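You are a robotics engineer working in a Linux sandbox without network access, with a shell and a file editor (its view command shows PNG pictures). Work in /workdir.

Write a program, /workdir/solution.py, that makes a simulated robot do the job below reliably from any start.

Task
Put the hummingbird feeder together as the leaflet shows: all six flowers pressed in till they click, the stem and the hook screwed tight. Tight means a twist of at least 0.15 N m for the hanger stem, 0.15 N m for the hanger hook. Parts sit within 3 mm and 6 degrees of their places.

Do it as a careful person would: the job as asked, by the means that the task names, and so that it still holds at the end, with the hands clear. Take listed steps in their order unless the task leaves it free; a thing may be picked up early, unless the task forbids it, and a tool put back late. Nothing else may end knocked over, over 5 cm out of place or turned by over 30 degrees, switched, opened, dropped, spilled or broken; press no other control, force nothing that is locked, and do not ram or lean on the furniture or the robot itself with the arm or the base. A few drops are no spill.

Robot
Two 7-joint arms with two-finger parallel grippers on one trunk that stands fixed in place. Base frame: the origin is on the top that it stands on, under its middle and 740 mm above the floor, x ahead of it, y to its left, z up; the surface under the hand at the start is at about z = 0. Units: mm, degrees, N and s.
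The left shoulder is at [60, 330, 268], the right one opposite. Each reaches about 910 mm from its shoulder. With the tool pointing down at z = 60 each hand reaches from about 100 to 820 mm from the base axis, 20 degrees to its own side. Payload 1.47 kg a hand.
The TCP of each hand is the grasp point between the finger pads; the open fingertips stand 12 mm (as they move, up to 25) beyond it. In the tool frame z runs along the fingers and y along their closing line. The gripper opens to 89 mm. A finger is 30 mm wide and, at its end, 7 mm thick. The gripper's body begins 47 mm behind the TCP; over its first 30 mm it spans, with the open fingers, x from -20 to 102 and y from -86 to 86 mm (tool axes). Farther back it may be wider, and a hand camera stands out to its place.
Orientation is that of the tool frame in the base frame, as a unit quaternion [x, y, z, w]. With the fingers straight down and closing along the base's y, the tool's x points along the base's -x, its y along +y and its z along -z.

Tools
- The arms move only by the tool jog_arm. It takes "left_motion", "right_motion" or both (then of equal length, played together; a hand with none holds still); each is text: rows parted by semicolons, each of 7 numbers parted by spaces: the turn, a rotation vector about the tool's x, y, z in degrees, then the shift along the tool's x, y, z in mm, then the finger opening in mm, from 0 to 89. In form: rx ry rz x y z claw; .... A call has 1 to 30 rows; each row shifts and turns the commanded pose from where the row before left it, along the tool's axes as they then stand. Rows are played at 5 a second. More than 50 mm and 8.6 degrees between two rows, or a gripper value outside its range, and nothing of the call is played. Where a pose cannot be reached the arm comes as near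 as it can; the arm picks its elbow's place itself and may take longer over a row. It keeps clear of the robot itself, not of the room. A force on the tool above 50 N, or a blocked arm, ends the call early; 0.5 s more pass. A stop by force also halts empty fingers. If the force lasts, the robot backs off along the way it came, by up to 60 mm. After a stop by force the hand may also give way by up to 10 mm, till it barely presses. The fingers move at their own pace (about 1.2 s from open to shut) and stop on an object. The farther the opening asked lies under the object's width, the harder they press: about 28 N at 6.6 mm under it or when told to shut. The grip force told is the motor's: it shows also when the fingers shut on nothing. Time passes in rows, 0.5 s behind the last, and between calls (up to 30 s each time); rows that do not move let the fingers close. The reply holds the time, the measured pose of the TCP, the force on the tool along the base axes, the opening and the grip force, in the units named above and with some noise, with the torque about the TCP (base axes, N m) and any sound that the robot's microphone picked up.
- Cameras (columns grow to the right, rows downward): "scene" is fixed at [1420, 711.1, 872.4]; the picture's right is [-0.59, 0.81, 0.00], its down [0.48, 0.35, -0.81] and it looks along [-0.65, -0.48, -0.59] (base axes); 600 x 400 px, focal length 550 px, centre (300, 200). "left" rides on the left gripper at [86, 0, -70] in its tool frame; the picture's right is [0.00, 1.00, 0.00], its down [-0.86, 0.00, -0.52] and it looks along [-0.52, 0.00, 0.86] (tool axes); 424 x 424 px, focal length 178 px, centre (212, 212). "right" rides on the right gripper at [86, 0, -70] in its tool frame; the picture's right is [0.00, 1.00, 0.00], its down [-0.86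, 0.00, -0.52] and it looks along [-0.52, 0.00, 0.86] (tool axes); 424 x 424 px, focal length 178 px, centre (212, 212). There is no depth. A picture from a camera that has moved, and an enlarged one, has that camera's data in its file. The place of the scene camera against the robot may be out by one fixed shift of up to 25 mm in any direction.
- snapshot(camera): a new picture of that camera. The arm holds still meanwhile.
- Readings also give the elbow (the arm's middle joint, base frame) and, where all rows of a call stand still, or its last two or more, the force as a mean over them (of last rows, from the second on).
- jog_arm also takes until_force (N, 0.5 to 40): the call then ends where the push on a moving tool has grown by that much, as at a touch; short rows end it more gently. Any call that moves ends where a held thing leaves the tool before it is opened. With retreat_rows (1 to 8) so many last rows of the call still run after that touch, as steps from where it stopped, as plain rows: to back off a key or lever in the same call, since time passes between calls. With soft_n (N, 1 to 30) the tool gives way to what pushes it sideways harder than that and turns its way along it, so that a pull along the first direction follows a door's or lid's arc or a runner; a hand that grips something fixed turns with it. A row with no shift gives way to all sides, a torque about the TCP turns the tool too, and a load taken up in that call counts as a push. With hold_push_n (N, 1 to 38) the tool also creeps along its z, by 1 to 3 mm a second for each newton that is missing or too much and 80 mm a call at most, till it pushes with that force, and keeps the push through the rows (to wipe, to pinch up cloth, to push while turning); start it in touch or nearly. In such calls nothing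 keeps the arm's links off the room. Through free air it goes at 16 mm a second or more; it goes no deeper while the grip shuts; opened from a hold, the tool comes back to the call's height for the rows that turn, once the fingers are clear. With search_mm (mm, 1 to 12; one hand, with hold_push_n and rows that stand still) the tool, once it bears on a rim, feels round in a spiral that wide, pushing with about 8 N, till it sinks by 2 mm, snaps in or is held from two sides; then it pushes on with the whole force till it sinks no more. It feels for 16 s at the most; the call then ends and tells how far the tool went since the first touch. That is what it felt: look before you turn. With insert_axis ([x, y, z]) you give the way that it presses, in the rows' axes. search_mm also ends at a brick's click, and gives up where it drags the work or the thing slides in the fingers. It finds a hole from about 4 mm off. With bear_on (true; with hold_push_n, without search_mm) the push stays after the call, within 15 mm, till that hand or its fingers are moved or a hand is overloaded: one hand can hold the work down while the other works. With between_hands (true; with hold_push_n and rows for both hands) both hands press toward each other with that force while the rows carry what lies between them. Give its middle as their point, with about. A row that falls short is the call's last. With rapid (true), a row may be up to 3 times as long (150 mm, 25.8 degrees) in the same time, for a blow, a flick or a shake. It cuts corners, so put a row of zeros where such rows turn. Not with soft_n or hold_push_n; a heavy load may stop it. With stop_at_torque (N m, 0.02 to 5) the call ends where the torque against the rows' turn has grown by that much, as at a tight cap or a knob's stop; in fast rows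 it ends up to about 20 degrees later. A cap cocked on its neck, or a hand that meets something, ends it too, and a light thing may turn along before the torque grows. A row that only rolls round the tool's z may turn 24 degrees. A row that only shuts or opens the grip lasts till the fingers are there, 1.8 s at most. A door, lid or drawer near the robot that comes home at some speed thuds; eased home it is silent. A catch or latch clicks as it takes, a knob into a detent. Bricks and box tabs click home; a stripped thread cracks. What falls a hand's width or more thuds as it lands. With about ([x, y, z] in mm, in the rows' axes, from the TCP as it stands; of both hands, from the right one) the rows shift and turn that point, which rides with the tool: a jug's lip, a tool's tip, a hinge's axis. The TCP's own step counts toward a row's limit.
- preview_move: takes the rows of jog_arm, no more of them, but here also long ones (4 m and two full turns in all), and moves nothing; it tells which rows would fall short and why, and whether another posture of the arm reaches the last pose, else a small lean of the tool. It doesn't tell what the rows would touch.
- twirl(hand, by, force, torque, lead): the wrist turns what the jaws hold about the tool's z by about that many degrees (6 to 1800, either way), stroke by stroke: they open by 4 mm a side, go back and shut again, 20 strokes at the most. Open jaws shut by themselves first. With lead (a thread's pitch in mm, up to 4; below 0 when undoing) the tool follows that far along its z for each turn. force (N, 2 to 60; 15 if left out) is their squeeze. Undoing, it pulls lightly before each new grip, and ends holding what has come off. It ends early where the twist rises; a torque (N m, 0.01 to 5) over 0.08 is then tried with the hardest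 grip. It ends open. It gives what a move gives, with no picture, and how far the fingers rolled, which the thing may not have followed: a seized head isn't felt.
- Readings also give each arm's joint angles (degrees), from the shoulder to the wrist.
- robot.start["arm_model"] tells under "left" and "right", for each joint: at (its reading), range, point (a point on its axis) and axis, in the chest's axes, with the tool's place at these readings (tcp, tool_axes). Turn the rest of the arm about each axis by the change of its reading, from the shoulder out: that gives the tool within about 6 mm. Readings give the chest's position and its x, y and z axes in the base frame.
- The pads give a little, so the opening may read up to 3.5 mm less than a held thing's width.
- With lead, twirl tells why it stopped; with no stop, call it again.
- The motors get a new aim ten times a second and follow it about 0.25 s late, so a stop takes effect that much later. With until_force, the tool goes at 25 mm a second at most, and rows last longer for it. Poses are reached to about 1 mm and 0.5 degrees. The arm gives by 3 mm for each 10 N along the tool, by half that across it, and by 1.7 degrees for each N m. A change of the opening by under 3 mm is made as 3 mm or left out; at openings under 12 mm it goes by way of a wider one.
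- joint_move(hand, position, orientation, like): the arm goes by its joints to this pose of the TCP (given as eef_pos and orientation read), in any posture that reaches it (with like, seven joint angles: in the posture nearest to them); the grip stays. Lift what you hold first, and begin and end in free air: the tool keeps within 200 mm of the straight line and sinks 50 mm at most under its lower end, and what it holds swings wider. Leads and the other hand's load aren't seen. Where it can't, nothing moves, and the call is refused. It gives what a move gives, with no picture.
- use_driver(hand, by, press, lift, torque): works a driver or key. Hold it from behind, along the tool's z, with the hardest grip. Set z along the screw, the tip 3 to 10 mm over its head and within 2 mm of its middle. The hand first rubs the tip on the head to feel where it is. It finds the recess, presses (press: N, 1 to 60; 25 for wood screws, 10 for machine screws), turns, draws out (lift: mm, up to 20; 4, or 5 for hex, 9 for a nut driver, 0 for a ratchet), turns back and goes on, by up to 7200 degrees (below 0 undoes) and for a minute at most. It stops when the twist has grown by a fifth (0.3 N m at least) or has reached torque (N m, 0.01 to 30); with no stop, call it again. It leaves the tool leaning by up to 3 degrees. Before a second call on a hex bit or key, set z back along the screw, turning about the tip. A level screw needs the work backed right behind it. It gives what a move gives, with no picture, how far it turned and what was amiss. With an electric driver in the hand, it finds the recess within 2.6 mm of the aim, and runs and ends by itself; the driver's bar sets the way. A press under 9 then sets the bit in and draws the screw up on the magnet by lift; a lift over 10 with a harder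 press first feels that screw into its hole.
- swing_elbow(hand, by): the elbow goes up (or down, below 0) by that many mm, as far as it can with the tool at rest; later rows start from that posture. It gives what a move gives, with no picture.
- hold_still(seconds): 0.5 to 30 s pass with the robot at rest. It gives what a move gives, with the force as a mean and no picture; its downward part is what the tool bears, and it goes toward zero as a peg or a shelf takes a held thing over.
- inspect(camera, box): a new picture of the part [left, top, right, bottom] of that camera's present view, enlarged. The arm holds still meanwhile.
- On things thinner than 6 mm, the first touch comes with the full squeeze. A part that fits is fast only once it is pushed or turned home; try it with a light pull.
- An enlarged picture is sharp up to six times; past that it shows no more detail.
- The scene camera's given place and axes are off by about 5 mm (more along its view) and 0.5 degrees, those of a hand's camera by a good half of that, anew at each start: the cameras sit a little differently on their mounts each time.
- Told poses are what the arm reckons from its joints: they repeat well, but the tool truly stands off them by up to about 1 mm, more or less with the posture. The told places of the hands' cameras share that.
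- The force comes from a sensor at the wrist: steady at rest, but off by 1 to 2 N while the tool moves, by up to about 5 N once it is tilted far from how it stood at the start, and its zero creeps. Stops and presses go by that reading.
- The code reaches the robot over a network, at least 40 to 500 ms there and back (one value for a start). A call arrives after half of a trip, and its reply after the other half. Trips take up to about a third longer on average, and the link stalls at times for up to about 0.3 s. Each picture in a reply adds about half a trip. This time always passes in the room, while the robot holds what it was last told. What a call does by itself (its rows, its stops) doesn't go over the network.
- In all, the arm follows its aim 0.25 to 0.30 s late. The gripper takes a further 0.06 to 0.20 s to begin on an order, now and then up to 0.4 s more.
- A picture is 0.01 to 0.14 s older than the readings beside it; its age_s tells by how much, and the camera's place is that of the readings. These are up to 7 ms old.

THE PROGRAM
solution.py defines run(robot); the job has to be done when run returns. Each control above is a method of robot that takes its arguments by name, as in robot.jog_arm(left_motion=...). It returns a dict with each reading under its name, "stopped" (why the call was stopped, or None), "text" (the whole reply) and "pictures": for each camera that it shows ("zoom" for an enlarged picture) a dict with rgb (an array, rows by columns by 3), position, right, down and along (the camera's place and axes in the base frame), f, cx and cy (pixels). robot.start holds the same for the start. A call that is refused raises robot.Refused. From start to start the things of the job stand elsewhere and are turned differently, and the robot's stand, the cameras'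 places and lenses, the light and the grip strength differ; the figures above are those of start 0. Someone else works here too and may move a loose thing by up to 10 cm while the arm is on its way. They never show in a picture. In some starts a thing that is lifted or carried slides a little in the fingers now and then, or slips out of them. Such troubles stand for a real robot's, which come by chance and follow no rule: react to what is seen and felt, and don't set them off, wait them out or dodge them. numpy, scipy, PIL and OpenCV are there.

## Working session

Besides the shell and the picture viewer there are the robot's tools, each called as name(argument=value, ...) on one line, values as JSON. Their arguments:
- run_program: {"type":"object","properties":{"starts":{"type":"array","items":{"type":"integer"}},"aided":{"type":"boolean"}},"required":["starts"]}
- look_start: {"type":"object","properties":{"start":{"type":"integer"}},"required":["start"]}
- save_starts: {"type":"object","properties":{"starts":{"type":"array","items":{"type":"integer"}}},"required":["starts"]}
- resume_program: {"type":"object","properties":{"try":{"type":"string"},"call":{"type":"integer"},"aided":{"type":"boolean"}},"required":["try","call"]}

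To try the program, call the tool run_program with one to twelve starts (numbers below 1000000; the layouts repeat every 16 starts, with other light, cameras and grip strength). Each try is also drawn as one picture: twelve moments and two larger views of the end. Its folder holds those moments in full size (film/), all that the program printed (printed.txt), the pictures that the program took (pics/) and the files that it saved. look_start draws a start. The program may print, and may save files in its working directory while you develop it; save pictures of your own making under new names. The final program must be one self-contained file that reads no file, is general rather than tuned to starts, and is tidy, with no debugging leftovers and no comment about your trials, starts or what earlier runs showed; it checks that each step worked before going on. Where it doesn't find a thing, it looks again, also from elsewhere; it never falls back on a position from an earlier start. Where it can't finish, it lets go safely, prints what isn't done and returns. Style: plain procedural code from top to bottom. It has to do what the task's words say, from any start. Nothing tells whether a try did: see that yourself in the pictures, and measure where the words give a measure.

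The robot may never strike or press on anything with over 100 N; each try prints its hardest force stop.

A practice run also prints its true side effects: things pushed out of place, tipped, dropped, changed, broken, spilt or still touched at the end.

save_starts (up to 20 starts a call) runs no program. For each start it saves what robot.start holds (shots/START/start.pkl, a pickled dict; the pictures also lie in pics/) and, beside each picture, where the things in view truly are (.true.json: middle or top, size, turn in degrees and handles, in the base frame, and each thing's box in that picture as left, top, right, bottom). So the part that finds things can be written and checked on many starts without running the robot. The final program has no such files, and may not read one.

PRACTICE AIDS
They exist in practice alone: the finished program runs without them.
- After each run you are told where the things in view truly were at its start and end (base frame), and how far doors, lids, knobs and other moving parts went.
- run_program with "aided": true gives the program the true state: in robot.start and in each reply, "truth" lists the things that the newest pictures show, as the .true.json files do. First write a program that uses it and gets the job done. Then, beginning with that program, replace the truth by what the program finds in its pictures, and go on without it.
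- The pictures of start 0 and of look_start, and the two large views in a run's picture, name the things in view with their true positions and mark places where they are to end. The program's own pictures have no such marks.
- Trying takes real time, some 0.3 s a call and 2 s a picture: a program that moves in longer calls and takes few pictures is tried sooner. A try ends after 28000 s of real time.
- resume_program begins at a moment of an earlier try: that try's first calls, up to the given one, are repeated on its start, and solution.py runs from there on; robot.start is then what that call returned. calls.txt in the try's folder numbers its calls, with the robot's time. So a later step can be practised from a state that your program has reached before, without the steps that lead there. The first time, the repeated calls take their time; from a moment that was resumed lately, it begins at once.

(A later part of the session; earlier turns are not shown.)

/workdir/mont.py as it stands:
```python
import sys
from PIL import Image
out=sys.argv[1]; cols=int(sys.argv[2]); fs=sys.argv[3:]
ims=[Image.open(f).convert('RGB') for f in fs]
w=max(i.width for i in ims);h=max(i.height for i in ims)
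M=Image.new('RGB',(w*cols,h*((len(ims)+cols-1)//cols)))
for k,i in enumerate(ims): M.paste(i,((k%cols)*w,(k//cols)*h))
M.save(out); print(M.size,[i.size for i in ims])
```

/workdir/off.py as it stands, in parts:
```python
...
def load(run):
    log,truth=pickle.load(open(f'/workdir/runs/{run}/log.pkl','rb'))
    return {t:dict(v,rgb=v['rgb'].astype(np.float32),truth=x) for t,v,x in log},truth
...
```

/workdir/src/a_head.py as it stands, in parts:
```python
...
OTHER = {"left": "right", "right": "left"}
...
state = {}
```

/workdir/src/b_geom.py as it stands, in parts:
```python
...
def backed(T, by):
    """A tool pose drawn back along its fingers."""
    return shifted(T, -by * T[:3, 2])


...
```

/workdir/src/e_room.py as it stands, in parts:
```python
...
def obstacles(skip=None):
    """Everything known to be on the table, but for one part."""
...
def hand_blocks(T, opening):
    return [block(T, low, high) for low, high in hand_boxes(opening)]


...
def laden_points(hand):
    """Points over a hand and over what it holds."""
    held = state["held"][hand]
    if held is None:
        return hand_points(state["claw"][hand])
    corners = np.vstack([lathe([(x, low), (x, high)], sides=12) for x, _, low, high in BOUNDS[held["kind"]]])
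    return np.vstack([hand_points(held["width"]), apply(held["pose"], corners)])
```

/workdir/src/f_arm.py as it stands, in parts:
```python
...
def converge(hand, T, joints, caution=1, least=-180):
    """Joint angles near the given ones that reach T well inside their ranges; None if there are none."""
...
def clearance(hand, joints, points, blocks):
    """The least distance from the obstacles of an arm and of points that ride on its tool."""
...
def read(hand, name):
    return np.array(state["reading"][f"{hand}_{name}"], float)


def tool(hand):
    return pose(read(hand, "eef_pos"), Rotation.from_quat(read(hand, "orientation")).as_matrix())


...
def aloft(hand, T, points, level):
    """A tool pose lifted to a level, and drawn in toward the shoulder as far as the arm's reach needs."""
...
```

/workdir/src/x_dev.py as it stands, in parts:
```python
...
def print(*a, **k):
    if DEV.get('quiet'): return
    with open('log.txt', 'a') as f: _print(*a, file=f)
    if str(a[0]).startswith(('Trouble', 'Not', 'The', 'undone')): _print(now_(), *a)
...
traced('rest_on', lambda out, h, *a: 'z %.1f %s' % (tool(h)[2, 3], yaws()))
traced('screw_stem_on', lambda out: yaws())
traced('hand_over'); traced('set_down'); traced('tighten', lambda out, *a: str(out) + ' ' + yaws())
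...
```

run_program(starts=[97,98,100,101,102,103,104,106,107,108,109,110], aided=true)

```text
start 97: the program ran to its end; ended at 954 s after 503 calls; force stops 0; side effects: none; picture: runs/032_start97/film.png
truly, at the start (base frame, mm): feeder dish middle [597.0, -92.0, 30.0], turned -74.0 degrees; feeder cover middle [582.0, -503.0, 24.0], turned -114.0 degrees; ant moat middle [575.0, 50.0, 22.0], turned -79.0 degrees; feeder flower middle [485.0, 77.0, 22.0], turned 67.0 degrees; feeder flower middle [709.0, 161.0, 22.0], turned -134.0 degrees; feeder flower middle [567.0, 274.0, 22.0], turned 147.0 degrees; feeder flower middle [631.0, 312.0, 19.0], turned -179.0 degrees; feeder flower middle [427.0, 225.0, 22.0], turned 122.0 degrees; feeder flower middle [721.0, 275.0, 19.0], turned 67.0 degrees; hanger stem middle [495.0, 122.0, 65.0], turned 85.0 degrees; hanger hook middle [724.0, 52.0, 13.0], turned 21.0 degrees; feeder leaflet middle [256.0, -52.0, 133.0], turned 86.0 degrees; white peg board middle [571.0, 201.0, 12.0], turned 85.0 degrees
truly, at the end (base frame, mm): feeder cover middle [610.0, -83.0, 41.0], turned -96.0 degrees; ant moat middle [610.0, -84.0, 144.0], turned -38.0 degrees; feeder flower middle [605.0, -137.0, 43.0], turned -63.0 degrees; feeder flower middle [654.0, -115.0, 43.0], turned 170.0 degrees; feeder flower middle [659.0, -61.0, 43.0], turned 79.0 degrees; feeder flower middle [615.0, -30.0, 43.0], turned 9.0 degrees; feeder flower middle [561.0, -106.0, 43.0], turned 58.0 degrees; feeder flower middle [566.0, -52.0, 43.0], turned -64.0 degrees; hanger stem middle [609.0, -84.0, 109.0], turned 155.0 degrees; hanger hook middle [609.0, -84.0, 186.0], turned 136.0 degrees; white cutting board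 middle [577.0, -459.0, 5.0], turned 90.0 degrees
[c503 t954] The feeder is put together.

start 98: the program ran to its end; ended at 876 s after 523 calls; force stops 0; side effects: none; picture: runs/032_start98/film.png
truly, at the start (base frame, mm): feeder dish middle [578.0, -41.0, 30.0], turned -88.0 degrees; feeder cover middle [593.0, -281.0, 24.0], turned 91.0 degrees; ant moat middle [391.0, 405.0, 25.0], turned 26.0 degrees; feeder flower middle [598.0, 200.0, 19.0], turned -96.0 degrees; feeder flower middle [378.0, 231.0, 22.0], turned -54.0 degrees; feeder flower middle [682.0, 377.0, 22.0], turned 163.0 degrees; feeder flower middle [524.0, 197.0, 22.0], turned -164.0 degrees; feeder flower middle [521.0, 283.0, 22.0], turned 103.0 degrees; feeder flower middle [445.0, 298.0, 22.0], turned 102.0 degrees; hanger stem middle [451.0, 214.0, 65.0], turned 89.0 degrees; hanger hook middle [682.0, 441.0, 13.0], turned -109.0 degrees; feeder leaflet middle [199.0, 8.0, 133.0], turned 80.0 degrees; white peg board middle [522.0, 298.0, 12.0], turned 89.0 degrees; white cutting board middle [525.0, -334.0, 5.0], turned 87.0 degrees
truly, at the end (base frame, mm): feeder cover middle [589.0, -22.0, 41.0], turned 51.0 degrees; ant moat middle [589.0, -23.0, 144.0], turned -64.0 degrees; feeder flower middle [624.0, 19.0, 43.0], turned 23.0 degrees; feeder flower middle [536.0, -14.0, 43.0], turned -138.0 degrees; feeder flower middle [570.0, 28.0, 43.0], turned 47.0 degrees; feeder flower middle [555.0, -64.0, 43.0], turned 90.0 degrees; feeder flower middle [609.0, -73.0, 43.0], turned 7.0 degrees; feeder flower middle [643.0, -31.0, 43.0], turned -9.0 degrees; hanger stem middle [589.0, -23.0, 109.0], turned 23.0 degrees; hanger hook middle [589.0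, -22.0, 186.0], turned 108.0 degrees; white cutting board middle [525.0, -334.0, 5.0], turned 87.0 degrees; white peg board middle [522.0, 298.0, 12.0], turned 89.0 degrees
[c249 t380] The leaflet moved [202.0, 13.0, 133.0] 80.0
[c523 t876] The feeder is put together.

start 100: the program ran to its end; ended at 315 s after 201 calls; force stops 0; side effects: hf flower5 is still touched; picture: runs/032_start100/film.png
truly, at the start (base frame, mm): feeder dish middle [623.0, -178.0, 30.0], turned 109.0 degrees; feeder cover middle [548.0, -421.0, 24.0], turned -81.0 degrees; ant moat middle [569.0, 168.0, 25.0], turned -2.0 degrees; feeder flower middle [445.0, 169.0, 22.0], turned -53.0 degrees; feeder flower middle [575.0, 69.0, 22.0], turned 83.0 degrees; feeder flower middle [622.0, 268.0, 27.0], turned -65.0 degrees; feeder flower middle [566.0, 278.0, 22.0], turned -175.0 degrees; feeder flower middle [485.0, 276.0, 22.0], turned 148.0 degrees; feeder flower middle [455.0, 220.0, 22.0], turned 3.0 degrees; hanger stem middle [512.0, 112.0, 65.0], turned 90.0 degrees; hanger hook middle [639.0, 78.0, 18.0], turned -76.0 degrees; feeder leaflet middle [257.0, -168.0, 133.0], turned 79.0 degrees; white peg board middle [581.0, 197.0, 12.0], turned 90.0 degrees
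truly, at the end (base frame, mm): feeder dish middle [625.0, -178.0, 30.0], turned 109.0 degrees; feeder cover middle [625.0, -178.0, 41.0], turned -41.0 degrees; ant moat middle [569.0, 168.0, 25.0], turned -2.0 degrees; feeder flower middle [665.0, -213.0, 44.0], turned -87.0 degrees; feeder flower middle [450.0, 92.0, 22.0], turned -173.0 degrees; feeder flower middle [622.0, 268.0, 27.0], turned -65.0 degrees; feeder flower middle [566.0, 278.0, 22.0], turned -175.0 degrees; feeder flower middle [485.0, 276.0, 22.0], turned 148.0 degrees; feeder flower middle [456.0, 220.0, 51.0], turned 3.0 degrees; hanger stem middle [512.0, 112.0, 65.0], turned 90.0 degrees; hanger hook middle [639.0, 78.0, 18.0], turned -76.0 degrees; white peg board middle [581.0, 197.0, 12.0], turned 90.0 degrees; white cutting board middle [575.0, -458.0, 5.0], turned 89.0 degrees; feeder leaflet middle [257.0, -168.0, 133.0], turned 79.0 degrees
[c40 t60] Trouble: the right hand did not get hold of the cover.
[c147 t227] Trouble: the flower cannot be brought to its place.
[c201 t315] Trouble: the left arm has no free way.
[c201 t315] Trouble: the left arm has no free way.
[c201 t315] Trouble: the left arm has no free way.
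[c201 t315] Trouble: the left arm has no free way.
[c201 t315] Trouble: the left arm has no free way.
[c201 t315] Trouble: the left arm has no free way.
[c201 t315] Not done: set the flowers in their holes, press the flowers in, screw the stem tight, put the moat on, screw the hook tight.

start 101: the program ran to its end; ended at 928 s after 532 calls; force stops 0; side effects: none; picture: runs/032_start101/film.png
truly, at the start (base frame, mm): feeder dish middle [489.0, -118.0, 30.0], turned -78.0 degrees; feeder cover middle [431.0, -423.0, 24.0], turned -120.0 degrees; ant moat middle [407.0, 265.0, 25.0], turned 10.0 degrees; feeder flower middle [647.0, 208.0, 9.0], turned -165.0 degrees; feeder flower middle [598.0, 336.0, 22.0], turned -24.0 degrees; feeder flower middle [347.0, 339.0, 22.0], turned 25.0 degrees; feeder flower middle [312.0, 129.0, 22.0], turned -69.0 degrees; feeder flower middle [477.0, 208.0, 22.0], turned 74.0 degrees; feeder flower middle [480.0, 79.0, 22.0], turned -122.0 degrees; hanger stem middle [398.0, 120.0, 65.0], turned 88.0 degrees; hanger hook middle [344.0, 234.0, 18.0], turned 66.0 degrees; feeder leaflet middle [173.0, -25.0, 133.0], turned 88.0 degrees; white peg board middle [471.0, 203.0, 12.0], turned 88.0 degrees
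truly, at the end (base frame, mm): feeder dish middle [499.0, -107.0, 30.0], turned -105.0 degrees; feeder cover middle [499.0, -107.0, 41.0], turned -103.0 degrees; ant moat middle [500.0, -106.0, 144.0], turned -12.0 degrees; feeder flower middle [551.0, -92.0, 43.0], turned 42.0 degrees; feeder flower middle [512.0, -55.0, 43.0], turned -96.0 degrees; feeder flower middle [460.0, -70.0, 43.0], turned -53.0 degrees; feeder flower middle [539.0, -144.0, 43.0], turned -97.0 degrees; feeder flower middle [448.0, -123.0, 43.0], turned 1.0 degrees; feeder flower middle [487.0, -160.0, 43.0], turned 132.0 degrees; hanger stem middle [499.0, -107.0, 109.0], turned 172.0 degrees; hanger hook middle [499.0, -106.0, 186.0], turned 147.0 degrees; white cutting board middle [477.0, -396.0, 5.0], turned 85.0 degrees
[c421 t702] Trouble: the hook had to be taken out into the open first.
[c532 t928] The feeder is put together.

start 102: the program ran to its end; ended at 1052 s after 583 calls; force stops 0; side effects: none; picture: runs/032_start102/film.png
truly, at the start (base frame, mm): feeder dish middle [530.0, -104.0, 30.0], turned -105.0 degrees; feeder cover middle [680.0, -356.0, 24.0], turned -4.0 degrees; ant moat middle [520.0, 173.0, 25.0], turned -159.0 degrees; feeder flower middle [637.0, 237.0, 19.0], turned -75.0 degrees; feeder flower middle [562.0, 307.0, 9.0], turned -98.0 degrees; feeder flower middle [698.0, 325.0, 9.0], turned 108.0 degrees; feeder flower middle [717.0, 226.0, 22.0], turned 139.0 degrees; feeder flower middle [413.0, 93.0, 22.0], turned -79.0 degrees; feeder flower middle [614.0, 35.0, 19.0], turned -159.0 degrees; hanger stem middle [500.0, 70.0, 65.0], turned 90.0 degrees; hanger hook middle [423.0, 233.0, 17.0], turned -179.0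 degrees; feeder leaflet middle [241.0, -78.0, 133.0], turned 91.0 degrees; white peg board middle [570.0, 155.0, 12.0], turned 90.0 degrees
truly, at the end (base frame, mm): feeder dish middle [547.0, -93.0, 30.0], turned -172.0 degrees; feeder cover middle [547.0, -94.0, 41.0], turned -31.0 degrees; ant moat middle [547.0, -94.0, 144.0], turned 136.0 degrees; feeder flower middle [548.0, -40.0, 43.0], turned 135.0 degrees; feeder flower middle [500.0, -66.0, 43.0], turned 112.0 degrees; feeder flower middle [594.0, -68.0, 43.0], turned -92.0 degrees; feeder flower middle [593.0, -122.0, 43.0], turned 28.0 degrees; feeder flower middle [499.0, -120.0, 43.0], turned -145.0 degrees; feeder flower middle [546.0, -148.0, 43.0], turned -165.0 degrees; hanger stem middle [547.0, -93.0, 109.0], turned 111.0 degrees; hanger hook middle [546.0, -93.0, 186.0], turned 122.0 degrees; white cutting board middle [574.0, -375.0, 5.0], turned 91.0 degrees
[c261 t434] Trouble: the flower had to be taken out into the open first.
[c475 t828] Trouble: the hook has slipped out of the left hand.
[c583 t1052] The feeder is put together.

start 103: the program ran to its end; ended at 1121 s after 618 calls; force stops 0; side effects: none; picture: runs/032_start103/film.png
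truly, at the start (base frame, mm): feeder dish middle [599.0, -149.0, 30.0], turned 108.0 degrees; feeder cover middle [507.0, -401.0, 24.0], turned -93.0 degrees; ant moat middle [540.0, 137.0, 25.0], turned 150.0 degrees; feeder flower middle [749.0, 300.0, 9.0], turned -8.0 degrees; feeder flower middle [421.0, 198.0, 22.0], turned -22.0 degrees; feeder flower middle [712.0, 94.0, 19.0], turned -85.0 degrees; feeder flower middle [650.0, 35.0, 22.0], turned -110.0 degrees; feeder flower middle [508.0, 240.0, 22.0], turned 130.0 degrees; feeder flower middle [634.0, 121.0, 22.0], turned 161.0 degrees; hanger stem middle [500.0, 60.0, 65.0], turned 92.0 degrees; hanger hook middle [432.0, 281.0, 13.0], turned -7.0 degrees; feeder leaflet middle [256.0, -227.0, 133.0], turned 90.0 degrees; white peg board middle [567.0, 147.0, 12.0], turned 92.0 degrees; white cutting board middle [572.0, -469.0, 5.0], turned 93.0 degrees
truly, at the end (base frame, mm): feeder dish middle [613.0, -133.0, 30.0], turned -19.0 degrees; feeder cover middle [613.0, -133.0, 41.0], turned 161.0 degrees; ant moat middle [613.0, -133.0, 144.0], turned -52.0 degrees; feeder flower middle [664.0, -151.0, 43.0], turned -155.0 degrees; feeder flower middle [623.0, -186.0, 43.0], turned -163.0 degrees; feeder flower middle [562.0, -116.0, 43.0], turned 116.0 degrees; feeder flower middle [572.0, -169.0, 43.0], turned 78.0 degrees; feeder flower middle [602.0, -80.0, 43.0], turned -34.0 degrees; feeder flower middle [653.0, -98.0, 43.0], turned -71.0 degrees; hanger stem middle [613.0, -133.0, 109.0], turned 69.0 degrees; hanger hook middle [613.0, -133.0, 186.0], turned 48.0 degrees; feeder leaflet middle [256.0, -227.0, 133.0], turned 90.0 degrees; white cutting board middle [572.0, -469.0, 5.0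], turned 93.0 degrees
[c37 t64] Trouble: the cover has slipped out of the right hand.
[c200 t339] Trouble: the flower has slipped out of the left hand.
[c302 t513] Trouble: the flower had to be taken out into the open first.
[c618 t1120] The feeder is put together.

start 104: the program ran to its end; ended at 794 s after 500 calls; force stops 0; side effects: none; picture: runs/032_start104/film.png
truly, at the start (base frame, mm): feeder dish middle [557.0, -72.0, 30.0], turned 28.0 degrees; feeder cover middle [576.0, -442.0, 24.0], turned 86.0 degrees; ant moat middle [620.0, 108.0, 22.0], turned 23.0 degrees; feeder flower middle [537.0, 274.0, 22.0], turned 100.0 degrees; feeder flower middle [398.0, 113.0, 22.0], turned 153.0 degrees; feeder flower middle [525.0, 403.0, 9.0], turned -65.0 degrees; feeder flower middle [443.0, 246.0, 22.0], turned 83.0 degrees; feeder flower middle [423.0, 182.0, 22.0], turned -11.0 degrees; feeder flower middle [687.0, 139.0, 22.0], turned -67.0 degrees; hanger stem middle [469.0, 158.0, 65.0], turned 96.0 degrees; hanger hook middle [387.0, 333.0, 18.0], turned -98.0 degrees; white peg board middle [531.0, 249.0, 12.0], turned 96.0 degrees; feeder leaflet middle [206.0, 57.0, 133.0], turned 86.0 degrees; white cutting board middle [544.0, -352.0, 5.0], turned 90.0 degrees
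truly, at the end (base frame, mm): feeder cover middle [566.0, -57.0, 41.0], turned 111.0 degrees; ant moat middle [567.0, -57.0, 144.0], turned 23.0 degrees; feeder flower middle [513.0, -49.0, 43.0], turned 48.0 degrees; feeder flower middle [586.0, -107.0, 43.0], turned 121.0 degrees; feeder flower middle [546.0, -7.0, 43.0], turned 41.0 degrees; feeder flower middle [600.0, -15.0, 43.0], turned 46.0 degrees; feeder flower middle [532.0, -99.0, 43.0], turned -44.0 degrees; feeder flower middle [619.0, -65.0, 43.0], turned -99.0 degrees; hanger stem middle [567.0, -57.0, 109.0], turned -168.0 degrees; hanger hook middle [566.0, -57.0, 186.0], turned 158.0 degrees; white cutting board middle [544.0, -352.0, 5.0], turned 90.0 degrees
[c500 t794] The feeder is put together.

start 106: the program ran to its end; ended at 912 s after 567 calls; force stops 0; side effects: none; picture: runs/032_start106/film.png
truly, at the start (base frame, mm): feeder dish middle [498.0, -48.0, 30.0], turned 5.0 degrees; feeder cover middle [691.0, -315.0, 24.0], turned 163.0 degrees; ant moat middle [646.0, 72.0, 25.0], turned -15.0 degrees; feeder flower middle [721.0, 132.0, 22.0], turned -117.0 degrees; feeder flower middle [381.0, 214.0, 9.0], turned -149.0 degrees; feeder flower middle [717.0, 206.0, 22.0], turned -16.0 degrees; feeder flower middle [449.0, 298.0, 22.0], turned -48.0 degrees; feeder flower middle [763.0, 310.0, 9.0], turned 104.0 degrees; feeder flower middle [578.0, 353.0, 14.0], turned -129.0 degrees; hanger stem middle [500.0, 120.0, 65.0], turned 90.0 degrees; hanger hook middle [567.0, 194.0, 18.0], turned 19.0 degrees; feeder leaflet middle [274.0, -125.0, 133.0], turned 89.0 degrees; white peg board middle [570.0, 205.0, 12.0], turned 90.0 degrees
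truly, at the end (base frame, mm): feeder dish middle [510.0, -35.0, 30.0], turned -18.0 degrees; feeder cover middle [510.0, -36.0, 41.0], turned 173.0 degrees; ant moat middle [510.0, -36.0, 144.0], turned -4.0 degrees; feeder flower middle [531.0, -85.0, 43.0], turned -176.0 degrees; feeder flower middle [564.0, -42.0, 43.0], turned -152.0 degrees; feeder flower middle [478.0, -79.0, 43.0], turned -64.0 degrees; feeder flower middle [543.0, 8.0, 43.0], turned -89.0 degrees; feeder flower middle [457.0, -29.0, 43.0], turned 10.0 degrees; feeder flower middle [489.0, 14.0, 43.0], turned -79.0 degrees; hanger stem middle [510.0, -35.0, 109.0], turned -164.0 degrees; hanger hook middle [510.0, -35.0, 186.0], turned 156.0 degrees; white cutting board middle [589.0, -328.0, 5.0], turned 92.0 degrees
[c249 t360] Trouble: the left hand did not get hold of the flower.
[c276 t401] Trouble: the flower had to be taken out into the open first.
[c567 t912] The feeder is put together.

start 107: the program ran to its end; ended at 1142 s after 603 calls; force stops 0; side effects: none; picture: runs/032_start107/film.png
truly, at the start (base frame, mm): feeder dish middle [520.0, -37.0, 30.0], turned -144.0 degrees; feeder cover middle [493.0, -410.0, 24.0], turned -121.0 degrees; ant moat middle [501.0, 434.0, 25.0], turned -76.0 degrees; feeder flower middle [631.0, 192.0, 22.0], turned -66.0 degrees; feeder flower middle [659.0, 284.0, 22.0], turned -90.0 degrees; feeder flower middle [383.0, 345.0, 22.0], turned -168.0 degrees; feeder flower middle [532.0, 355.0, 22.0], turned 149.0 degrees; feeder flower middle [711.0, 171.0, 9.0], turned 108.0 degrees; feeder flower middle [617.0, 458.0, 9.0], turned 59.0 degrees; hanger stem middle [452.0, 221.0, 65.0], turned 91.0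 degrees; hanger hook middle [412.0, 437.0, 13.0], turned -21.0 degrees; feeder leaflet middle [228.0, -27.0, 133.0], turned 92.0 degrees; white peg board middle [521.0, 307.0, 12.0], turned 91.0 degrees
truly, at the end (base frame, mm): feeder dish middle [530.0, -23.0, 30.0], turned 169.0 degrees; feeder cover middle [530.0, -22.0, 41.0], turned -123.0 degrees; ant moat middle [530.0, -23.0, 144.0], turned -163.0 degrees; feeder flower middle [555.0, -70.0, 43.0], turned -54.0 degrees; feeder flower middle [584.0, -25.0, 43.0], turned -156.0 degrees; feeder flower middle [559.0, 23.0, 43.0], turned 104.0 degrees; feeder flower middle [476.0, -20.0, 43.0], turned 52.0 degrees; feeder flower middle [501.0, -68.0, 43.0], turned -21.0 degrees; feeder flower middle [505.0, 26.0, 43.0], turned -79.0 degrees; hanger stem middle [530.0, -23.0, 109.0], turned 143.0 degrees; hanger hook middle [530.0, -23.0, 186.0], turned 139.0 degrees; white cutting board middle [528.0, -336.0, 5.0], turned 88.0 degrees; white peg board middle [521.0, 307.0, 12.0], turned 91.0 degrees
[c38 t70] Trouble: the cover has slipped out of the right hand.
[c276 t487] Trouble: the flower has slipped out of the left hand.
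[c495 t906] Trouble: the hook had to be taken out into the open first.
[c603 t1142] The feeder is put together.

start 108: the program ran to its end; ended at 800 s after 508 calls; force stops 0; side effects: none; picture: runs/032_start108/film.png
truly, at the start (base frame, mm): feeder dish middle [510.0, -106.0, 30.0], turned -12.0 degrees; feeder cover middle [552.0, -496.0, 24.0], turned -145.0 degrees; ant moat middle [391.0, 152.0, 23.0], turned 59.0 degrees; feeder flower middle [724.0, 68.0, 22.0], turned 143.0 degrees; feeder flower middle [542.0, 278.0, 22.0], turned -85.0 degrees; feeder flower middle [684.0, 290.0, 22.0], turned 107.0 degrees; feeder flower middle [558.0, 193.0, 22.0], turned 82.0 degrees; feeder flower middle [725.0, 157.0, 22.0], turned 15.0 degrees; feeder flower middle [430.0, 248.0, 22.0], turned 24.0 degrees; hanger stem middle [493.0, 73.0, 65.0], turned 89.0 degrees; hanger hook middle [489.0, 124.0, 18.0], turned -33.0 degrees; feeder leaflet middle [269.0, -175.0, 133.0], turned 87.0 degrees; white peg board middle [565.0, 157.0, 12.0], turned 89.0 degrees; white cutting board middle [575.0, -445.0, 5.0], turned 90.0 degrees
truly, at the end (base frame, mm): feeder dish middle [519.0, -102.0, 30.0], turned -30.0 degrees; feeder cover middle [518.0, -102.0, 41.0], turned -108.0 degrees; ant moat middle [519.0, -102.0, 144.0], turned 10.0 degrees; feeder flower middle [555.0, -142.0, 43.0], turned 103.0 degrees; feeder flower middle [535.0, -50.0, 43.0], turned -141.0 degrees; feeder flower middle [482.0, -62.0, 43.0], turned 45.0 degrees; feeder flower middle [502.0, -153.0, 43.0], turned 28.0 degrees; feeder flower middle [571.0, -90.0, 43.0], turned -27.0 degrees; feeder flower middle [466.0, -114.0, 43.0], turned -27.0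 degrees; hanger stem middle [519.0, -102.0, 109.0], turned 169.0 degrees; hanger hook middle [518.0, -102.0, 186.0], turned 147.0 degrees; white cutting board middle [575.0, -445.0, 5.0], turned 90.0 degrees; feeder leaflet middle [269.0, -175.0, 133.0], turned 87.0 degrees
[c508 t800] The feeder is put together.

start 109: the program ran to its end; ended at 842 s after 426 calls; force stops 0; side effects: none; picture: runs/032_start109/film.png
truly, at the start (base frame, mm): feeder dish middle [594.0, -154.0, 30.0], turned 51.0 degrees; feeder cover middle [609.0, -408.0, 24.0], turned 163.0 degrees; ant moat middle [725.0, 85.0, 25.0], turned -96.0 degrees; feeder flower middle [431.0, 129.0, 22.0], turned 32.0 degrees; feeder flower middle [439.0, 47.0, 22.0], turned 15.0 degrees; feeder flower middle [707.0, 261.0, 19.0], turned 112.0 degrees; feeder flower middle [638.0, 215.0, 22.0], turned -152.0 degrees; feeder flower middle [561.0, 48.0, 22.0], turned 24.0 degrees; feeder flower middle [654.0, 312.0, 9.0], turned 145.0 degrees; hanger stem middle [497.0, 78.0, 65.0], turned 89.0 degrees; hanger hook middle [531.0, 143.0, 18.0], turned 11.0 degrees; feeder leaflet middle [263.0, -181.0, 133.0], turned 91.0 degrees; white peg board middle [568.0, 163.0, 12.0], turned 89.0 degrees
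truly, at the end (base frame, mm): feeder dish middle [595.0, -155.0, 30.0], turned 52.0 degrees; feeder cover middle [595.0, -155.0, 41.0], turned -177.0 degrees; ant moat middle [725.0, 85.0, 25.0], turned -96.0 degrees; feeder flower middle [571.0, -203.0, 44.0], turned 20.0 degrees; feeder flower middle [625.0, -201.0, 44.0], turned 8.0 degrees; feeder flower middle [620.0, -107.0, 44.0], turned 82.0 degrees; feeder flower middle [436.0, 150.0, 22.0], turned 134.0 degrees; feeder flower middle [649.0, -152.0, 44.0], turned -28.0 degrees; feeder flower middle [649.0, -217.0, 9.0], turned -116.0 degrees; hanger stem middle [497.0, 78.0, 65.0], turned 89.0 degrees; hanger hook middle [531.0, 143.0, 18.0], turned 11.0 degrees; white cutting board middle [582.0, -436.0, 5.0], turned 95.0 degrees; feeder leaflet middle [263.0, -181.0, 133.0], turned 91.0 degrees
[c208 t387] Trouble: no loose flower is to be seen.
[c258 t485] Trouble: no loose flower is to be seen.
[c334 t633] Trouble: the flower is no longer where it was.
[c382 t723] Trouble: the left arm was stopped: stopped (left hand): the held thing left the tool; the commanded pose is now the measured one.
[c424 t837] Trouble: the flower had to be taken out into the open first.
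[c426 t842] Not done: set the flowers in their holes, press the flowers in, screw the stem tight, put the moat on, screw the hook tight.

start 110: the program ran to its end; ended at 1163 s after 627 calls; force stops 1, the hardest at 56 N; side effects: none; picture: runs/032_start110/film.png
truly, at the start (base frame, mm): feeder dish middle [604.0, -134.0, 30.0], turned -19.0 degrees; feeder cover middle [591.0, -427.0, 24.0], turned -139.0 degrees; ant moat middle [413.0, 294.0, 25.0], turned -109.0 degrees; feeder flower middle [731.0, 239.0, 22.0], turned 14.0 degrees; feeder flower middle [580.0, 63.0, 19.0], turned -89.0 degrees; feeder flower middle [648.0, 190.0, 19.0], turned 26.0 degrees; feeder flower middle [449.0, -13.0, 9.0], turned 169.0 degrees; feeder flower middle [758.0, 176.0, 9.0], turned 61.0 degrees; feeder flower middle [676.0, 275.0, 22.0], turned 166.0 degrees; hanger stem middle [500.0, 70.0, 65.0], turned 90.0 degrees; hanger hook middle [509.0, 289.0, 15.0], turned 158.0 degrees; feeder leaflet middle [251.0, -211.0, 133.0], turned 100.0 degrees; white peg board middle [570.0, 155.0, 12.0], turned 90.0 degrees
truly, at the end (base frame, mm): feeder cover middle [619.0, -119.0, 41.0], turned -178.0 degrees; ant moat middle [619.0, -119.0, 144.0], turned 167.0 degrees; feeder flower middle [673.0, -118.0, 43.0], turned -70.0 degrees; feeder flower middle [647.0, -165.0, 43.0], turned -20.0 degrees; feeder flower middle [644.0, -72.0, 43.0], turned 43.0 degrees; feeder flower middle [593.0, -167.0, 43.0], turned -173.0 degrees; feeder flower middle [565.0, -121.0, 43.0], turned -61.0 degrees; feeder flower middle [590.0, -74.0, 43.0], turned 149.0 degrees; hanger stem middle [618.0, -120.0, 109.0], turned 141.0 degrees; hanger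 hook middle [618.0, -119.0, 186.0], turned 116.0 degrees; feeder leaflet middle [251.0, -211.0, 133.0], turned 100.0 degrees; white cutting board middle [591.0, -397.0, 5.0], turned 92.0 degrees
[c39 t66] Trouble: the right hand did not get hold of the cover.
[c277 t470] Trouble: the flower had to be taken out into the open first.
[c492 t886] Trouble: the left hand was stopped: stopped in row 8 (left hand): the force on the tool passed its limit at 56 N (the readings are from after the stop) (hand on the other arm); the commanded pose is now the measured one.
[c523 t947] Trouble: the hook has slipped out of the right hand.
[c627 t1163] The feeder is put together.
```

```bash
cd /workdir
for r in runs/032_*; do echo $r $(grep -E "tighten|rest_on|screw_stem_on [d]" $r/log.txt | sed -E 's/\[c[0-9]+ t[0-9]+\]//; s/dish [-0-9.]+//; s/ rel//g; s/hook nan//; s/screw_stem_on/END/; s/\.0//g' | tr -s ' ' | tr '\n' '|') snaps $(grep -c snap $r/log.txt); done; grep -h heard runs/032_*/log.txt | sed -E 's/.*\] //' | sort | uniq -c
```

```text
runs/032_start100 snaps 0
runs/032_start101 tighten True stem 72 hook 139 | rest_on z 154.2 stem 72 hook 139 | END stem 83 hook 126 | tighten True dish None stem nan hook 24 | rest_on z 236.6 dish None stem nan hook 25 | snaps 6
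runs/032_start102 tighten True stem 54 hook 6 | rest_on z 153.9 stem 54 hook 6 | END stem 76 hook -25 | tighten True dish None stem nan hook -11 | rest_on z 236.5 dish None stem nan hook -11 | snaps 6
runs/032_start103 tighten True stem -113 hook -139 | rest_on z 153.8 stem -113 hook -139 | END stem -88 hook -171 | tighten True stem -88 hook 21 | rest_on z 236.1 stem -88 hook 21 | snaps 6
runs/032_start104 tighten True stem 164 hook -34 | rest_on z 154.3 stem 164 hook -34 | END stem -173 hook -63 | tighten True dish None stem nan hook 34 | rest_on z 236.5 dish None stem nan hook 34 | snaps 6
runs/032_start106 tighten True stem 138 hook -158 | rest_on z 154.3 stem 138 hook -158 | END stem 151 hook -173 | tighten True dish None stem nan hook 40 | rest_on z 236.6 dish None stem nan hook 40 | snaps 6
runs/032_start107 tighten True stem 5 hook -136 | rest_on z 154.3 stem 5 hook -136 | END stem 26 hook -162 | tighten True dish None stem nan hook 4 | rest_on z 236.4 dish None stem nan hook 4 | snaps 6
runs/032_start108 tighten True stem 137 hook -117 | rest_on z 154.5 stem 137 hook -117 | END stem 161 hook -141 | tighten True stem 161 hook 22 | rest_on z 236.6 stem 161 hook 22 | snaps 6
runs/032_start109 snaps 0
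runs/032_start110 tighten True stem 120 hook 59 | rest_on z 154.1 stem 120 hook 59 | END stem 140 hook 30 | tighten True dish None stem nan hook 25 | rest_on z 236.3 dish None stem nan hook 25 | snaps 6
runs/032_start97 tighten True stem 76 hook -177 | rest_on z 154.2 stem 76 hook -177 | END stem 95 hook 163 | tighten True dish None stem nan hook 19 | rest_on z 236.3 dish None stem nan hook 19 | snaps 6
runs/032_start98 tighten True stem 164 hook -161 | rest_on z 155 stem 164 hook -161 | END stem -180 hook 179 | tighten True dish None stem nan hook -85 | rest_on z 237.4 dish None stem nan hook -85 | snaps 6
     60 ['heard: snap']
      3 ['heard: thud']
```

```bash
cd /workdir && grep -n -B7 -A3 "Trouble" runs/032_start100/log.txt | cut -c1-210 | head -90
```

```text
2-   [c12 t20] survey {'board': ([586.0, 202.0], 0), 'leaflet': ([350.0, -186.0], -11)}[('cover', [547.0, -421.0]), ('dish', [626.0, -171.0])] 
3-== [c12 t20] put_cover_on
4-   [c16 t25] locate right d001 cover [545.0, -422.5, 10.0] tilt 0.0 agree 0.98 moved [-0.4 -0.   0. ] TRUE d=[-3.  -1.5 -4.2] tilt 0 
5-   [c27 t43] calibrate right [0.63, -1.22, -0.65, -0.4, 0.26, 1.52] d002 cover [547.9, -420.4, 10.2] tilt 0.0 agree 0.93 moved [ 0.1 -0.   0.2] 
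6-   [c31 t46] locate right d003 dish [622.3, -176.5, -0.0] tilt 0.0 agree 0.91 moved [ 0.  0. -0.] TRUE d=[-0.7  1.5  2. ] tilt 0 
7-     stop [c37 t56] stopped in row 10 (rig force [ 547.2 -420.5   50.3] F [-1.3, 0.0, 2.8] Tz 0.02
8-   [c40 t60] pick FAILED d004 agree 0.65
9:Trouble: the right hand did not get hold of the cover.
10-    [c40 t60] free_hands 1
11-   [c49 t69] locate right d005 cover [558.2, -491.6, 10.2] tilt 0.0 agree 0.99 moved [0. 0. 0.] TRUE d=[ 0.2  0.4 -4. ] tilt 0 
12-   [c60 t87] calibrate right [0.63, -1.22, -0.65, -0.4, 0.26, 1.52] d006 cover [558.0, -491.6, 10.5] tilt 0.0 agree 0.91 moved [0.  0.  0.5] 
--
27-   [c119 t175] examine d019 hook [665.0, 84.2, 21.5] tilt 100.9 agree 0.78 TRUE d=[ 0.6  1.1 -1.5] tilt 101 
28-   [c123 t182] examine d020 flower [566.7, 278.7, 9.8] tilt 2.6 agree 0.92 TRUE d=[ 0.3  0.4 -0.6] tilt 0 
29-   [c127 t189] examine d021 flower [445.5, 170.1, 9.2] tilt 1.6 agree 0.93 TRUE d=[ 0.4  0.8 -1.2] tilt 0 
30-   [c131 t196] examine d022 flower [485.8, 275.8, 9.9] tilt 3.2 agree 0.92 TRUE d=[ 0.2 -0.5 -0.6] tilt 0 
31-   [c135 t203] examine d023 flower [455.7, 220.6, 9.8] tilt 2.2 agree 0.93 TRUE d=[ 0.3  0.5 -0.7] tilt 0 
32-   [c139 t209] examine d024 moat [568.5, 167.9, 9.0] tilt 0.6 agree 0.96 TRUE d=[-0.4  0.  -1. ] tilt 0 
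33-   [c147 t227] pick left (19, 24, -8, 6) w 28.5 hd -142 tl 23 d025 flower [574.3, 69.1, 10.4] tilt 0.8 agree 0.94 moved [-0.9 -0.2 -0.1] 
34:Trouble: the flower cannot be brought to its place.
35-    [c147 t227] free_hands 2
36-     stop [c151 t236] stopped in row 7 (left force [450.7  92.   50. ] F [-0.5, -0.5, 0.4] Tz 0.04
37-   [c153 t239] set_down  
--
42-   [c177 t279] lower [ 665.2 -214.2   39.7] depth 1.4 hd -45 tl 25 
43-     stop [c180 t284] stopped in row 5 (left force [ 662.  -209.4   77.2] F [-0.8, 0.4, 0.5] Tz 0.01
44-   [c180 t284] lower [ 666.4 -214.2   39.7] depth 1.4 hd -45 tl 24 
45-   [c183 t287] lower [ 665.2 -213.    39.7] depth 6.3 hd -45 tl 24 
46-   [c190 t295] locate left d031 cover [626.0, -178.0, 27.2] tilt 0.0 agree 0.99 moved [ 0. -0.  0.] TRUE d=[ 1.  -0.  -4.1] tilt 0 
47-   [c190 t295] open_holes open 5 filled 1 
48-   [c201 t315] pick left (19, 24, -8, 6) w 28.9 hd -15 tl 26 d034 flower [455.9, 220.4, 9.8] tilt 2.2 agree 0.96 moved [ 0.1 -0.1 -0. ] 
49:Trouble: the left arm has no free way.
50-    [c201 t315] free_hands 3
51:Trouble: the left arm has no free way.
52-    [c201 t315] free_hands 4
53:Trouble: the left arm has no free way.
54-    [c201 t315] free_hands 5
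55:Trouble: the left arm has no free way.
56-== [c201 t315] free_hands
57-    [c201 t315] free_hands 6
58:Trouble: the left arm has no free way.
59-    [c201 t315] free_hands 7
60:Trouble: the left arm has no free way.
61-Not done: set the flowers in their holes, press the flowers in, screw the stem tight, put the moat on, screw the hook tight.
```

```bash
cd /workdir && cat > dbg.py <<'EOF'
exec(open('/workdir/off.py').read())
def at(run,name):
    calls,st,pics=pickle.load(open(f'/workdir/runs/{run}/state_{name}.pkl','rb')); state.clear(); state.update(st); return calls
EOF
cat > t15.py <<'EOF'
exec(open('/workdir/dbg.py').read())
at('032_start100','free3'); hand='left'
points,start,now=laden_points(hand),state['aimed'][hand],read(hand,'joint angles')
print(now, start[:3,3], tool('right')[:3,3]); print(state['arms'][hand]['range'].T)
blocks = obstacles() + hand_blocks(tool(OTHER[hand]), state["claw"][OTHER[hand]])
for by in (0,80):
  for level in (135,200,260,340):
    T=aloft(hand,backed(start,by),points,level); j=converge(hand,T,now,0)
    print(by,level,T[:3,3],j, None if j is None else clearance(hand,j,points,blocks))
EOF
python3 t15.py; sed -n '12,26p;36,41p' runs/032_start100/log.txt | cut -c1-190
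```

```text
[-45.6  18.9  78.7 145.5  96.9 -25.3 -91. ] [454.2 220.2  79.1] [ 330.8 -519.6  299.2]
[[-175. -116. -175.   -3. -175.  -95. -175.]
 [ 175.  118.  175.  181.  175.  178.  175.]]
0 135 [454.2 220.2 175. ] None None
0 200 [454.2 220.2 240. ] None None
0 260 [454.2 220.2 300. ] None None
0 340 [454.2 220.2 380. ] None None
80 135 [420.  228.2 175. ] None None
80 200 [420.  228.2 240. ] None None
80 260 [420.  228.2 300. ] None None
80 340 [420.  228.2 380. ] None None
   [c60 t87] calibrate right [0.63, -1.22, -0.65, -0.4, 0.26, 1.52] d006 cover [558.0, -491.6, 10.5] tilt 0.0 agree 0.91 moved [0.  0.  0.5] 
   [c64 t91] locate right d007 dish [623.3, -177.9, -0.0] tilt 0.0 agree 0.92 moved [ 0.  0. -0.] TRUE d=[0.3 0.1 2. ] tilt 0 
   [c72 t106] pick right (21, 0, 0, 6) w 31.8 hd -22 tl 0 d008 cover [557.6, -491.5, 10.5] tilt 0.2 agree 0.97 moved [-0.4  0.1  0.1] 
   [c76 t111] measure_held d009 cover agree 0.84 shift(tool) [ 0.2 -0.2  1.2] axis change 0.4 w 31.8 TRUE d=[-0.4  0.2 -3.2] tilt 0 
     stop [c78 t116] stopped in row 8 (righ force [ 624.4 -178.    68.6] F [-0.6, -0.1, 0.4] Tz -0.01
   [c78 t116] lower [ 623.3 -177.9   51.8] depth 24.1 hd 15 tl 0 
   [c79 t116] find_stud d010 stud [624.9, -177.2, 59.8] tilt 0.0 agree 0.79 moved [1.6 0.7 0. ] 
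== [c81 t119] set_flowers
   [c86 t125] locate left d011 cover [628.5, -180.7, 27.8] tilt 0.0 agree 0.99 moved [ 0. -0.  0.] TRUE d=[ 3.5 -2.7 -3.5] tilt 0 
   [c95 t141] calibrate left [-4.26, 1.58, 1.58, 0.05, -0.14, 0.27] d012 cover [624.7, -178.0, 27.2] tilt 0.0 agree 0.93 moved [ 0.4 -0.2  0.2] 
   [c100 t145] locate left d013 cover [624.5, -177.6, 27.2] tilt 0.0 agree 0.99 moved [-0.  0. -0.] TRUE d=[-0.5  0.4 -4.1] tilt 0 
   [c100 t145] open_holes open 6 filled 0 
   [c107 t154] examine d016 flower [622.2, 268.2, 15.6] tilt 0.4 agree 0.95 TRUE d=[0.2 0.2 0.1] tilt 0 
   [c111 t161] examine d017 flower [575.2, 69.2, 10.4] tilt 0.9 agree 0.94 TRUE d=[-0.   0.2 -0. ] tilt 0 
   [c115 t167] examine d018 stem [511.9, 111.4, 9.1] tilt 0.3 agree 0.82 TRUE d=[-0.3 -0.7 -0.6] tilt 0 
     stop [c151 t236] stopped in row 7 (left force [450.7  92.   50. ] F [-0.5, -0.5, 0.4] Tz 0.04
   [c153 t239] set_down  
   [c159 t249] locate left d026 cover [624.6, -178.5, 27.2] tilt 0.0 agree 0.99 moved [ 0. -0.  0.] TRUE d=[-0.4 -0.5 -4.1] tilt 0 
   [c159 t249] open_holes open 6 filled 0 
   [c170 t269] pick left (19, 24, 0, 3) w 28.9 hd 0 tl 25 d029 flower [445.9, 169.7, 9.2] tilt 1.6 agree 0.96 moved [ 0.4 -0.4  0. ] 
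   [c174 t275] measure_held d030 flower agree 0.92 shift(tool) [-1.   0.4 -0.7] axis change 0.4 w 28.5 TRUE d=[ 0.2  0.3 -0.8] tilt 1 
```

```bash
cd /workdir && awk '/c1[6-9][0-9] /,0' runs/032_start109/log.txt | grep -v "^     stop.*force" | cut -c1-185 | head -90
```

```text
   [c163 t306] measure_held d029 flower agree 0.91 shift(tool) [-1.  -0.1 -0.8] axis change 0.1 w 28.9 TRUE d=[-1.5  1.3 -0. ] tilt 2 
   [c166 t311] lower [ 623.1 -199.9   44.9] depth 5.3 hd -45 tl 24 
   [c173 t320] locate left d030 cover [596.1, -155.1, 32.3] tilt 0.1 agree 0.99 moved [0. 0. 0.] TRUE d=[ 1.1 -0.1  1.1] tilt 0 
   [c173 t320] open_holes open 4 filled 2 
   [c186 t346] examine NOTHING at [ 606.5 -138.8   22. ] d034 
   [c191 t354] examine NOTHING at [ 615.5 -180.2   22. ] d035 
   [c199 t370] examine NOTHING at [ 628.9 -197.2   22. ] d037 
   [c204 t381] examine NOTHING at [ 657.  -148.9   22. ] d038 
   [c208 t387] examine NOTHING at [ 629.1 -195.7   22. ] d039 
Trouble: no loose flower is to be seen.
    [c208 t387] free_hands 1
   [c213 t397] locate left d040 cover [595.0, -156.7, 32.3] tilt 0.1 agree 0.97 moved [ 0.  0. -0.] TRUE d=[ 0.  -1.7  1.1] tilt 0 
   [c213 t397] open_holes open 4 filled 2 
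   [c226 t423] examine NOTHING at [ 641.3 -175.    22. ] d044 
   [c230 t430] examine NOTHING at [ 606.1 -138.3   22. ] d045 
   [c235 t440] examine NOTHING at [ 626.8 -176.6   22. ] d046 
   [c239 t446] examine NOTHING at [ 657.4 -124.8   22. ] d047 
   [c254 t479] examine NOTHING at [ 658.4 -142.8   22. ] d050 
   [c258 t485] examine d051 hook [593.2, -208.1, 75.6] tilt 123.3 agree 0.00 TRUE d=[  83.  -343.8   43.1] tilt 101 
Trouble: no loose flower is to be seen.
    [c258 t485] free_hands 2
   [c270 t509] survey {'board': ([568.0, 162.0], 0), 'leaflet': ([356.0, -174.0], 1)}[('dish', [600.0, -147.0]), ('cover', [600.0, -148.0]), ('stem', [497.0, 79.0]), ('moat', [726.0, 86
   [c275 t519] locate left d052 cover [595.4, -154.5, 32.3] tilt 0.1 agree 0.98 moved [-0.  0. -0.] TRUE d=[0.4 0.5 1.1] tilt 0 
   [c275 t519] open_holes open 4 filled 2 
   [c282 t532] examine d055 flower [637.5, 215.5, 14.6] tilt 1.7 agree 0.94 TRUE d=[-0.2  0.4  4.2] tilt 0 
   [c286 t540] examine d056 flower [699.4, 257.7, 17.0] tilt 57.3 agree 0.91 TRUE d=[1.4 0.2 4.2] tilt 58 
   [c290 t548] examine d057 flower [648.6, 305.6, 8.1] tilt 55.3 agree 0.93 TRUE d=[1.1 0.5 5.7] tilt 56 
   [c294 t556] examine d058 flower [431.3, 128.8, 13.5] tilt 0.5 agree 0.92 TRUE d=[ 0.3 -0.3  3. ] tilt 0 
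   [c302 t573] examine d059 hook [526.5, 169.1, 25.8] tilt 100.5 agree 0.74 TRUE d=[0.3 0.6 3. ] tilt 101 
   [c310 t591] pick left (19, 12, 0, 6) w 28.5 hd -31 tl 12 d060 flower [431.1, 129.1, 13.5] tilt 0.5 agree 0.96 moved [-0.2  0.3  0. ] 
   [c314 t599] measure_held d061 flower agree 0.88 shift(tool) [-0.9 -0.  -0.4] axis change 0.8 w 28.5 TRUE d=[-0.4  0.3  4.4] tilt 1 
   [c317 t605] lower [ 569.5 -202.6   44.8] depth 2.7 hd -45 tl 13 
   [c320 t610] lower [ 570.7 -202.6   44.8] depth 5.8 hd -45 tl 13 
   [c327 t619] locate left d062 cover [596.1, -155.1, 32.3] tilt 0.1 agree 0.98 moved [ 0.  0. -0.] TRUE d=[ 0.1 -0.1  1.1] tilt 0 
   [c327 t619] open_holes open 3 filled 3 
   [c334 t633] pick FAILED d065 agree 0.00
Trouble: the flower is no longer where it was.
    [c334 t633] free_hands 3
   [c340 t644] locate left d066 cover [596.4, -155.1, 32.3] tilt 0.1 agree 0.98 moved [-0. -0. -0.] TRUE d=[ 0.4 -0.1  1. ] tilt 0 
   [c340 t644] open_holes open 3 filled 3 
   [c347 t657] examine d069 flower [644.8, 147.4, 36.3] tilt 168.7 agree 0.92 TRUE d=[-1.   0.2  3. ] tilt 180 
   [c355 t673] pick left (19, 60, -8, 3) w 28.9 hd 19 tl 4 d070 flower [699.0, 257.4, 17.0] tilt 57.3 agree 0.90 moved [-0.4 -0.3  0. ] 
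   [c359 t681] measure_held d071 flower agree 0.89 shift(tool) [0.2 0.1 0.3] axis change 0.4 w 28.9 TRUE d=[-1.7  0.2  3.1] tilt 1 
   [c362 t686] lower [ 617.8 -107.2   44.8] depth 5.6 hd -15 tl 59 
   [c369 t697] locate left d072 cover [595.6, -155.3, 32.3] tilt 0.1 agree 0.98 moved [ 0.  0. -0.] TRUE d=[ 0.6 -0.3  1. ] tilt 0 
   [c369 t697] open_holes open 2 filled 4 
   [c380 t719] pick left (19, 48, -8, 3) w 27.7 hd 46 tl 8 d075 flower [649.4, 306.4, 8.0] tilt 55.6 agree 0.95 moved [ 0.8  0.8 -0.1] 
     stop [c382 t723] stopped (left hand): t he held thing left the tool; the commanded pose is now the measured one [660.9  50.5 199. ] F [-1.4, -4.5, 2.1] Tz 0.17
      [c382 t723] ['heard: thud']
Trouble: the left arm was stopped: stopped (left hand): the held thing left the tool; the commanded pose is now the measured one.
    [c382 t723] free_hands 4
   [c394 t747] survey {'board': ([568.0, 162.0], 0), 'leaflet': ([354.0, -174.0], 1)}[('dish', [600.0, -148.0]), ('cover', [600.0, -149.0]), ('stem', [497.0, 79.0]), ('moat', [726.0, 86
   [c399 t758] locate left d076 cover [595.8, -155.2, 32.3] tilt 0.1 agree 0.98 moved [-0.  0. -0.] TRUE d=[ 0.8 -0.2  1. ] tilt 0 
   [c406 t770] examine NOTHING at [ 656.5 -220.1   22. ] d078 
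   [c406 t770] open_holes open 2 filled 4 
   [c418 t825] pick left None w 28.9 hd 2 tl 0 d080 flower [644.3, 147.2, 36.3] tilt 168.7 agree 0.85 moved [-0.5 -0.3 -0. ] 
   [c424 t837] set_down  
Trouble: the flower had to be taken out into the open first.
== [c424 t837] free_hands
    [c424 t837] free_hands 5
Not done: set the flowers in their holes, press the flowers in, screw the stem tight, put the moat on, screw the hook tight.
```

```bash
cd /workdir && sed -n '1,34p' runs/032_start109/log.txt | grep -v "^     stop.*force" | cut -c1-170 | tail -24; ls runs/032_start109/d03[0-3]* runs/032_start109/d07[6-8]*; python3 mont.py v/a.png 3 runs/032_start109/d03[0-3]* runs/032_start109/d07[78]*
```

```text
   [c46 t84] find_stud d006 stud [596.0, -154.3, 59.8] tilt 0.0 agree 0.89 moved [ 2.  -0.1  0. ] 
== [c48 t88] set_flowers
   [c53 t96] locate left d007 cover [596.1, -156.6, 27.4] tilt 0.0 agree 0.94 moved [ 0.1 -0.1  0. ] TRUE d=[ 2.1 -1.6 -3.9] tilt 0 
   [c62 t115] calibrate left [-3.33, 2.12, 3.85, 0.47, -0.03, -0.1] d008 cover [594.4, -155.0, 32.3] tilt 0.1 agree 0.90 moved [-1.7  1.5  5. ] 
   [c67 t120] locate left d009 cover [595.0, -154.9, 32.3] tilt 0.1 agree 0.99 moved [ 0. -0.  0.] TRUE d=[0.9 0.1 1.1] tilt 0 
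   [c67 t120] open_holes open 6 filled 0 
   [c78 t140] examine d013 flower [561.7, 47.5, 8.8] tilt 1.6 agree 0.94 TRUE d=[ 0.4 -0.4 -1.6] tilt 0 
   [c82 t148] examine d014 stem [497.3, 78.8, 7.6] tilt 0.1 agree 0.75 TRUE d=[ 0.2  0.8 -2.2] tilt 0 
   [c86 t157] examine d015 flower [439.6, 47.1, 9.8] tilt 2.4 agree 0.94 TRUE d=[ 0.2  0.3 -0.7] tilt 0 
   [c90 t165] examine d016 moat [725.6, 85.7, 8.2] tilt 1.8 agree 0.97 TRUE d=[ 1.1  0.6 -1.8] tilt 0 
   [c99 t188] pick left (19, 24, -8, 6) w 28.9 hd -144 tl 23 d017 flower [563.8, 48.4, 8.9] tilt 1.7 agree 0.96 moved [2.1 0.9 0.1] 
   [c103 t196] measure_held d018 flower agree 0.87 shift(tool) [-1.3 -0.  -0.9] axis change 0.3 w 28.9 TRUE d=[-2.4  2.4 -1.2] tilt 1 
   [c106 t202] lower [ 621.8 -201.1   44.9] depth 5.8 hd -45 tl 24 
   [c113 t212] locate left d019 cover [594.3, -156.1, 32.3] tilt 0.1 agree 0.98 moved [-0.  0. -0.] TRUE d=[ 0.3 -1.1  1.1] tilt 0 
   [c121 t229] examine d021 flower [623.0, -202.6, 41.6] tilt 38.7 agree 0.90 TRUE d=[-0.5  0.8  3.7] tilt 40 
   [c121 t229] open_holes open 5 filled 0 
   [c132 t253] pick left (19, 24, 0, 3) w 28.9 hd 120 tl 15 d023 flower [623.1, -203.0, 41.7] tilt 38.7 agree 0.95 moved [ 0.1 -0.4  0.1] 
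   [c138 t263] measure_held d024 flower agree 0.92 shift(tool) [-0.4 -0.1 -0.4] axis change 1.1 w 28.9 TRUE d=[-1.1  0.3  3.8] tilt 1 
   [c141 t268] lower [ 648.1 -153.6   44.9] depth 6.5 hd -45 tl 25 
   [c148 t277] locate left d025 cover [595.6, -154.9, 32.3] tilt 0.1 agree 0.99 moved [-0.  0. -0.] TRUE d=[ 0.5 -0.9  1.1] tilt 0 
   [c148 t277] open_holes open 5 filled 1 
   [c159 t299] pick left (19, 24, -8, 6) w 28.9 hd -34 tl 26 d028 flower [439.0, 47.4, 9.9] tilt 2.2 agree 0.95 moved [-0.7  0.3  0.1] 
   [c163 t306] measure_held d029 flower agree 0.91 shift(tool) [-1.  -0.1 -0.8] axis change 0.1 w 28.9 TRUE d=[-1.5  1.3 -0. ] tilt 2 
   [c166 t311] lower [ 623.1 -199.9   44.9] depth 5.3 hd -45 tl 24 
runs/032_start109/d030_locate_cover.jpg
runs/032_start109/d031_stock.jpg
runs/032_start109/d032_stock.jpg
runs/032_start109/d033_stock.jpg
runs/032_start109/d076_locate_cover.jpg
runs/032_start109/d077_stock.jpg
runs/032_start109/d078_exam_none.jpg
(2544, 848) [(424, 424), (424, 424), (424, 424), (424, 424), (424, 424), (848, 424)]
```

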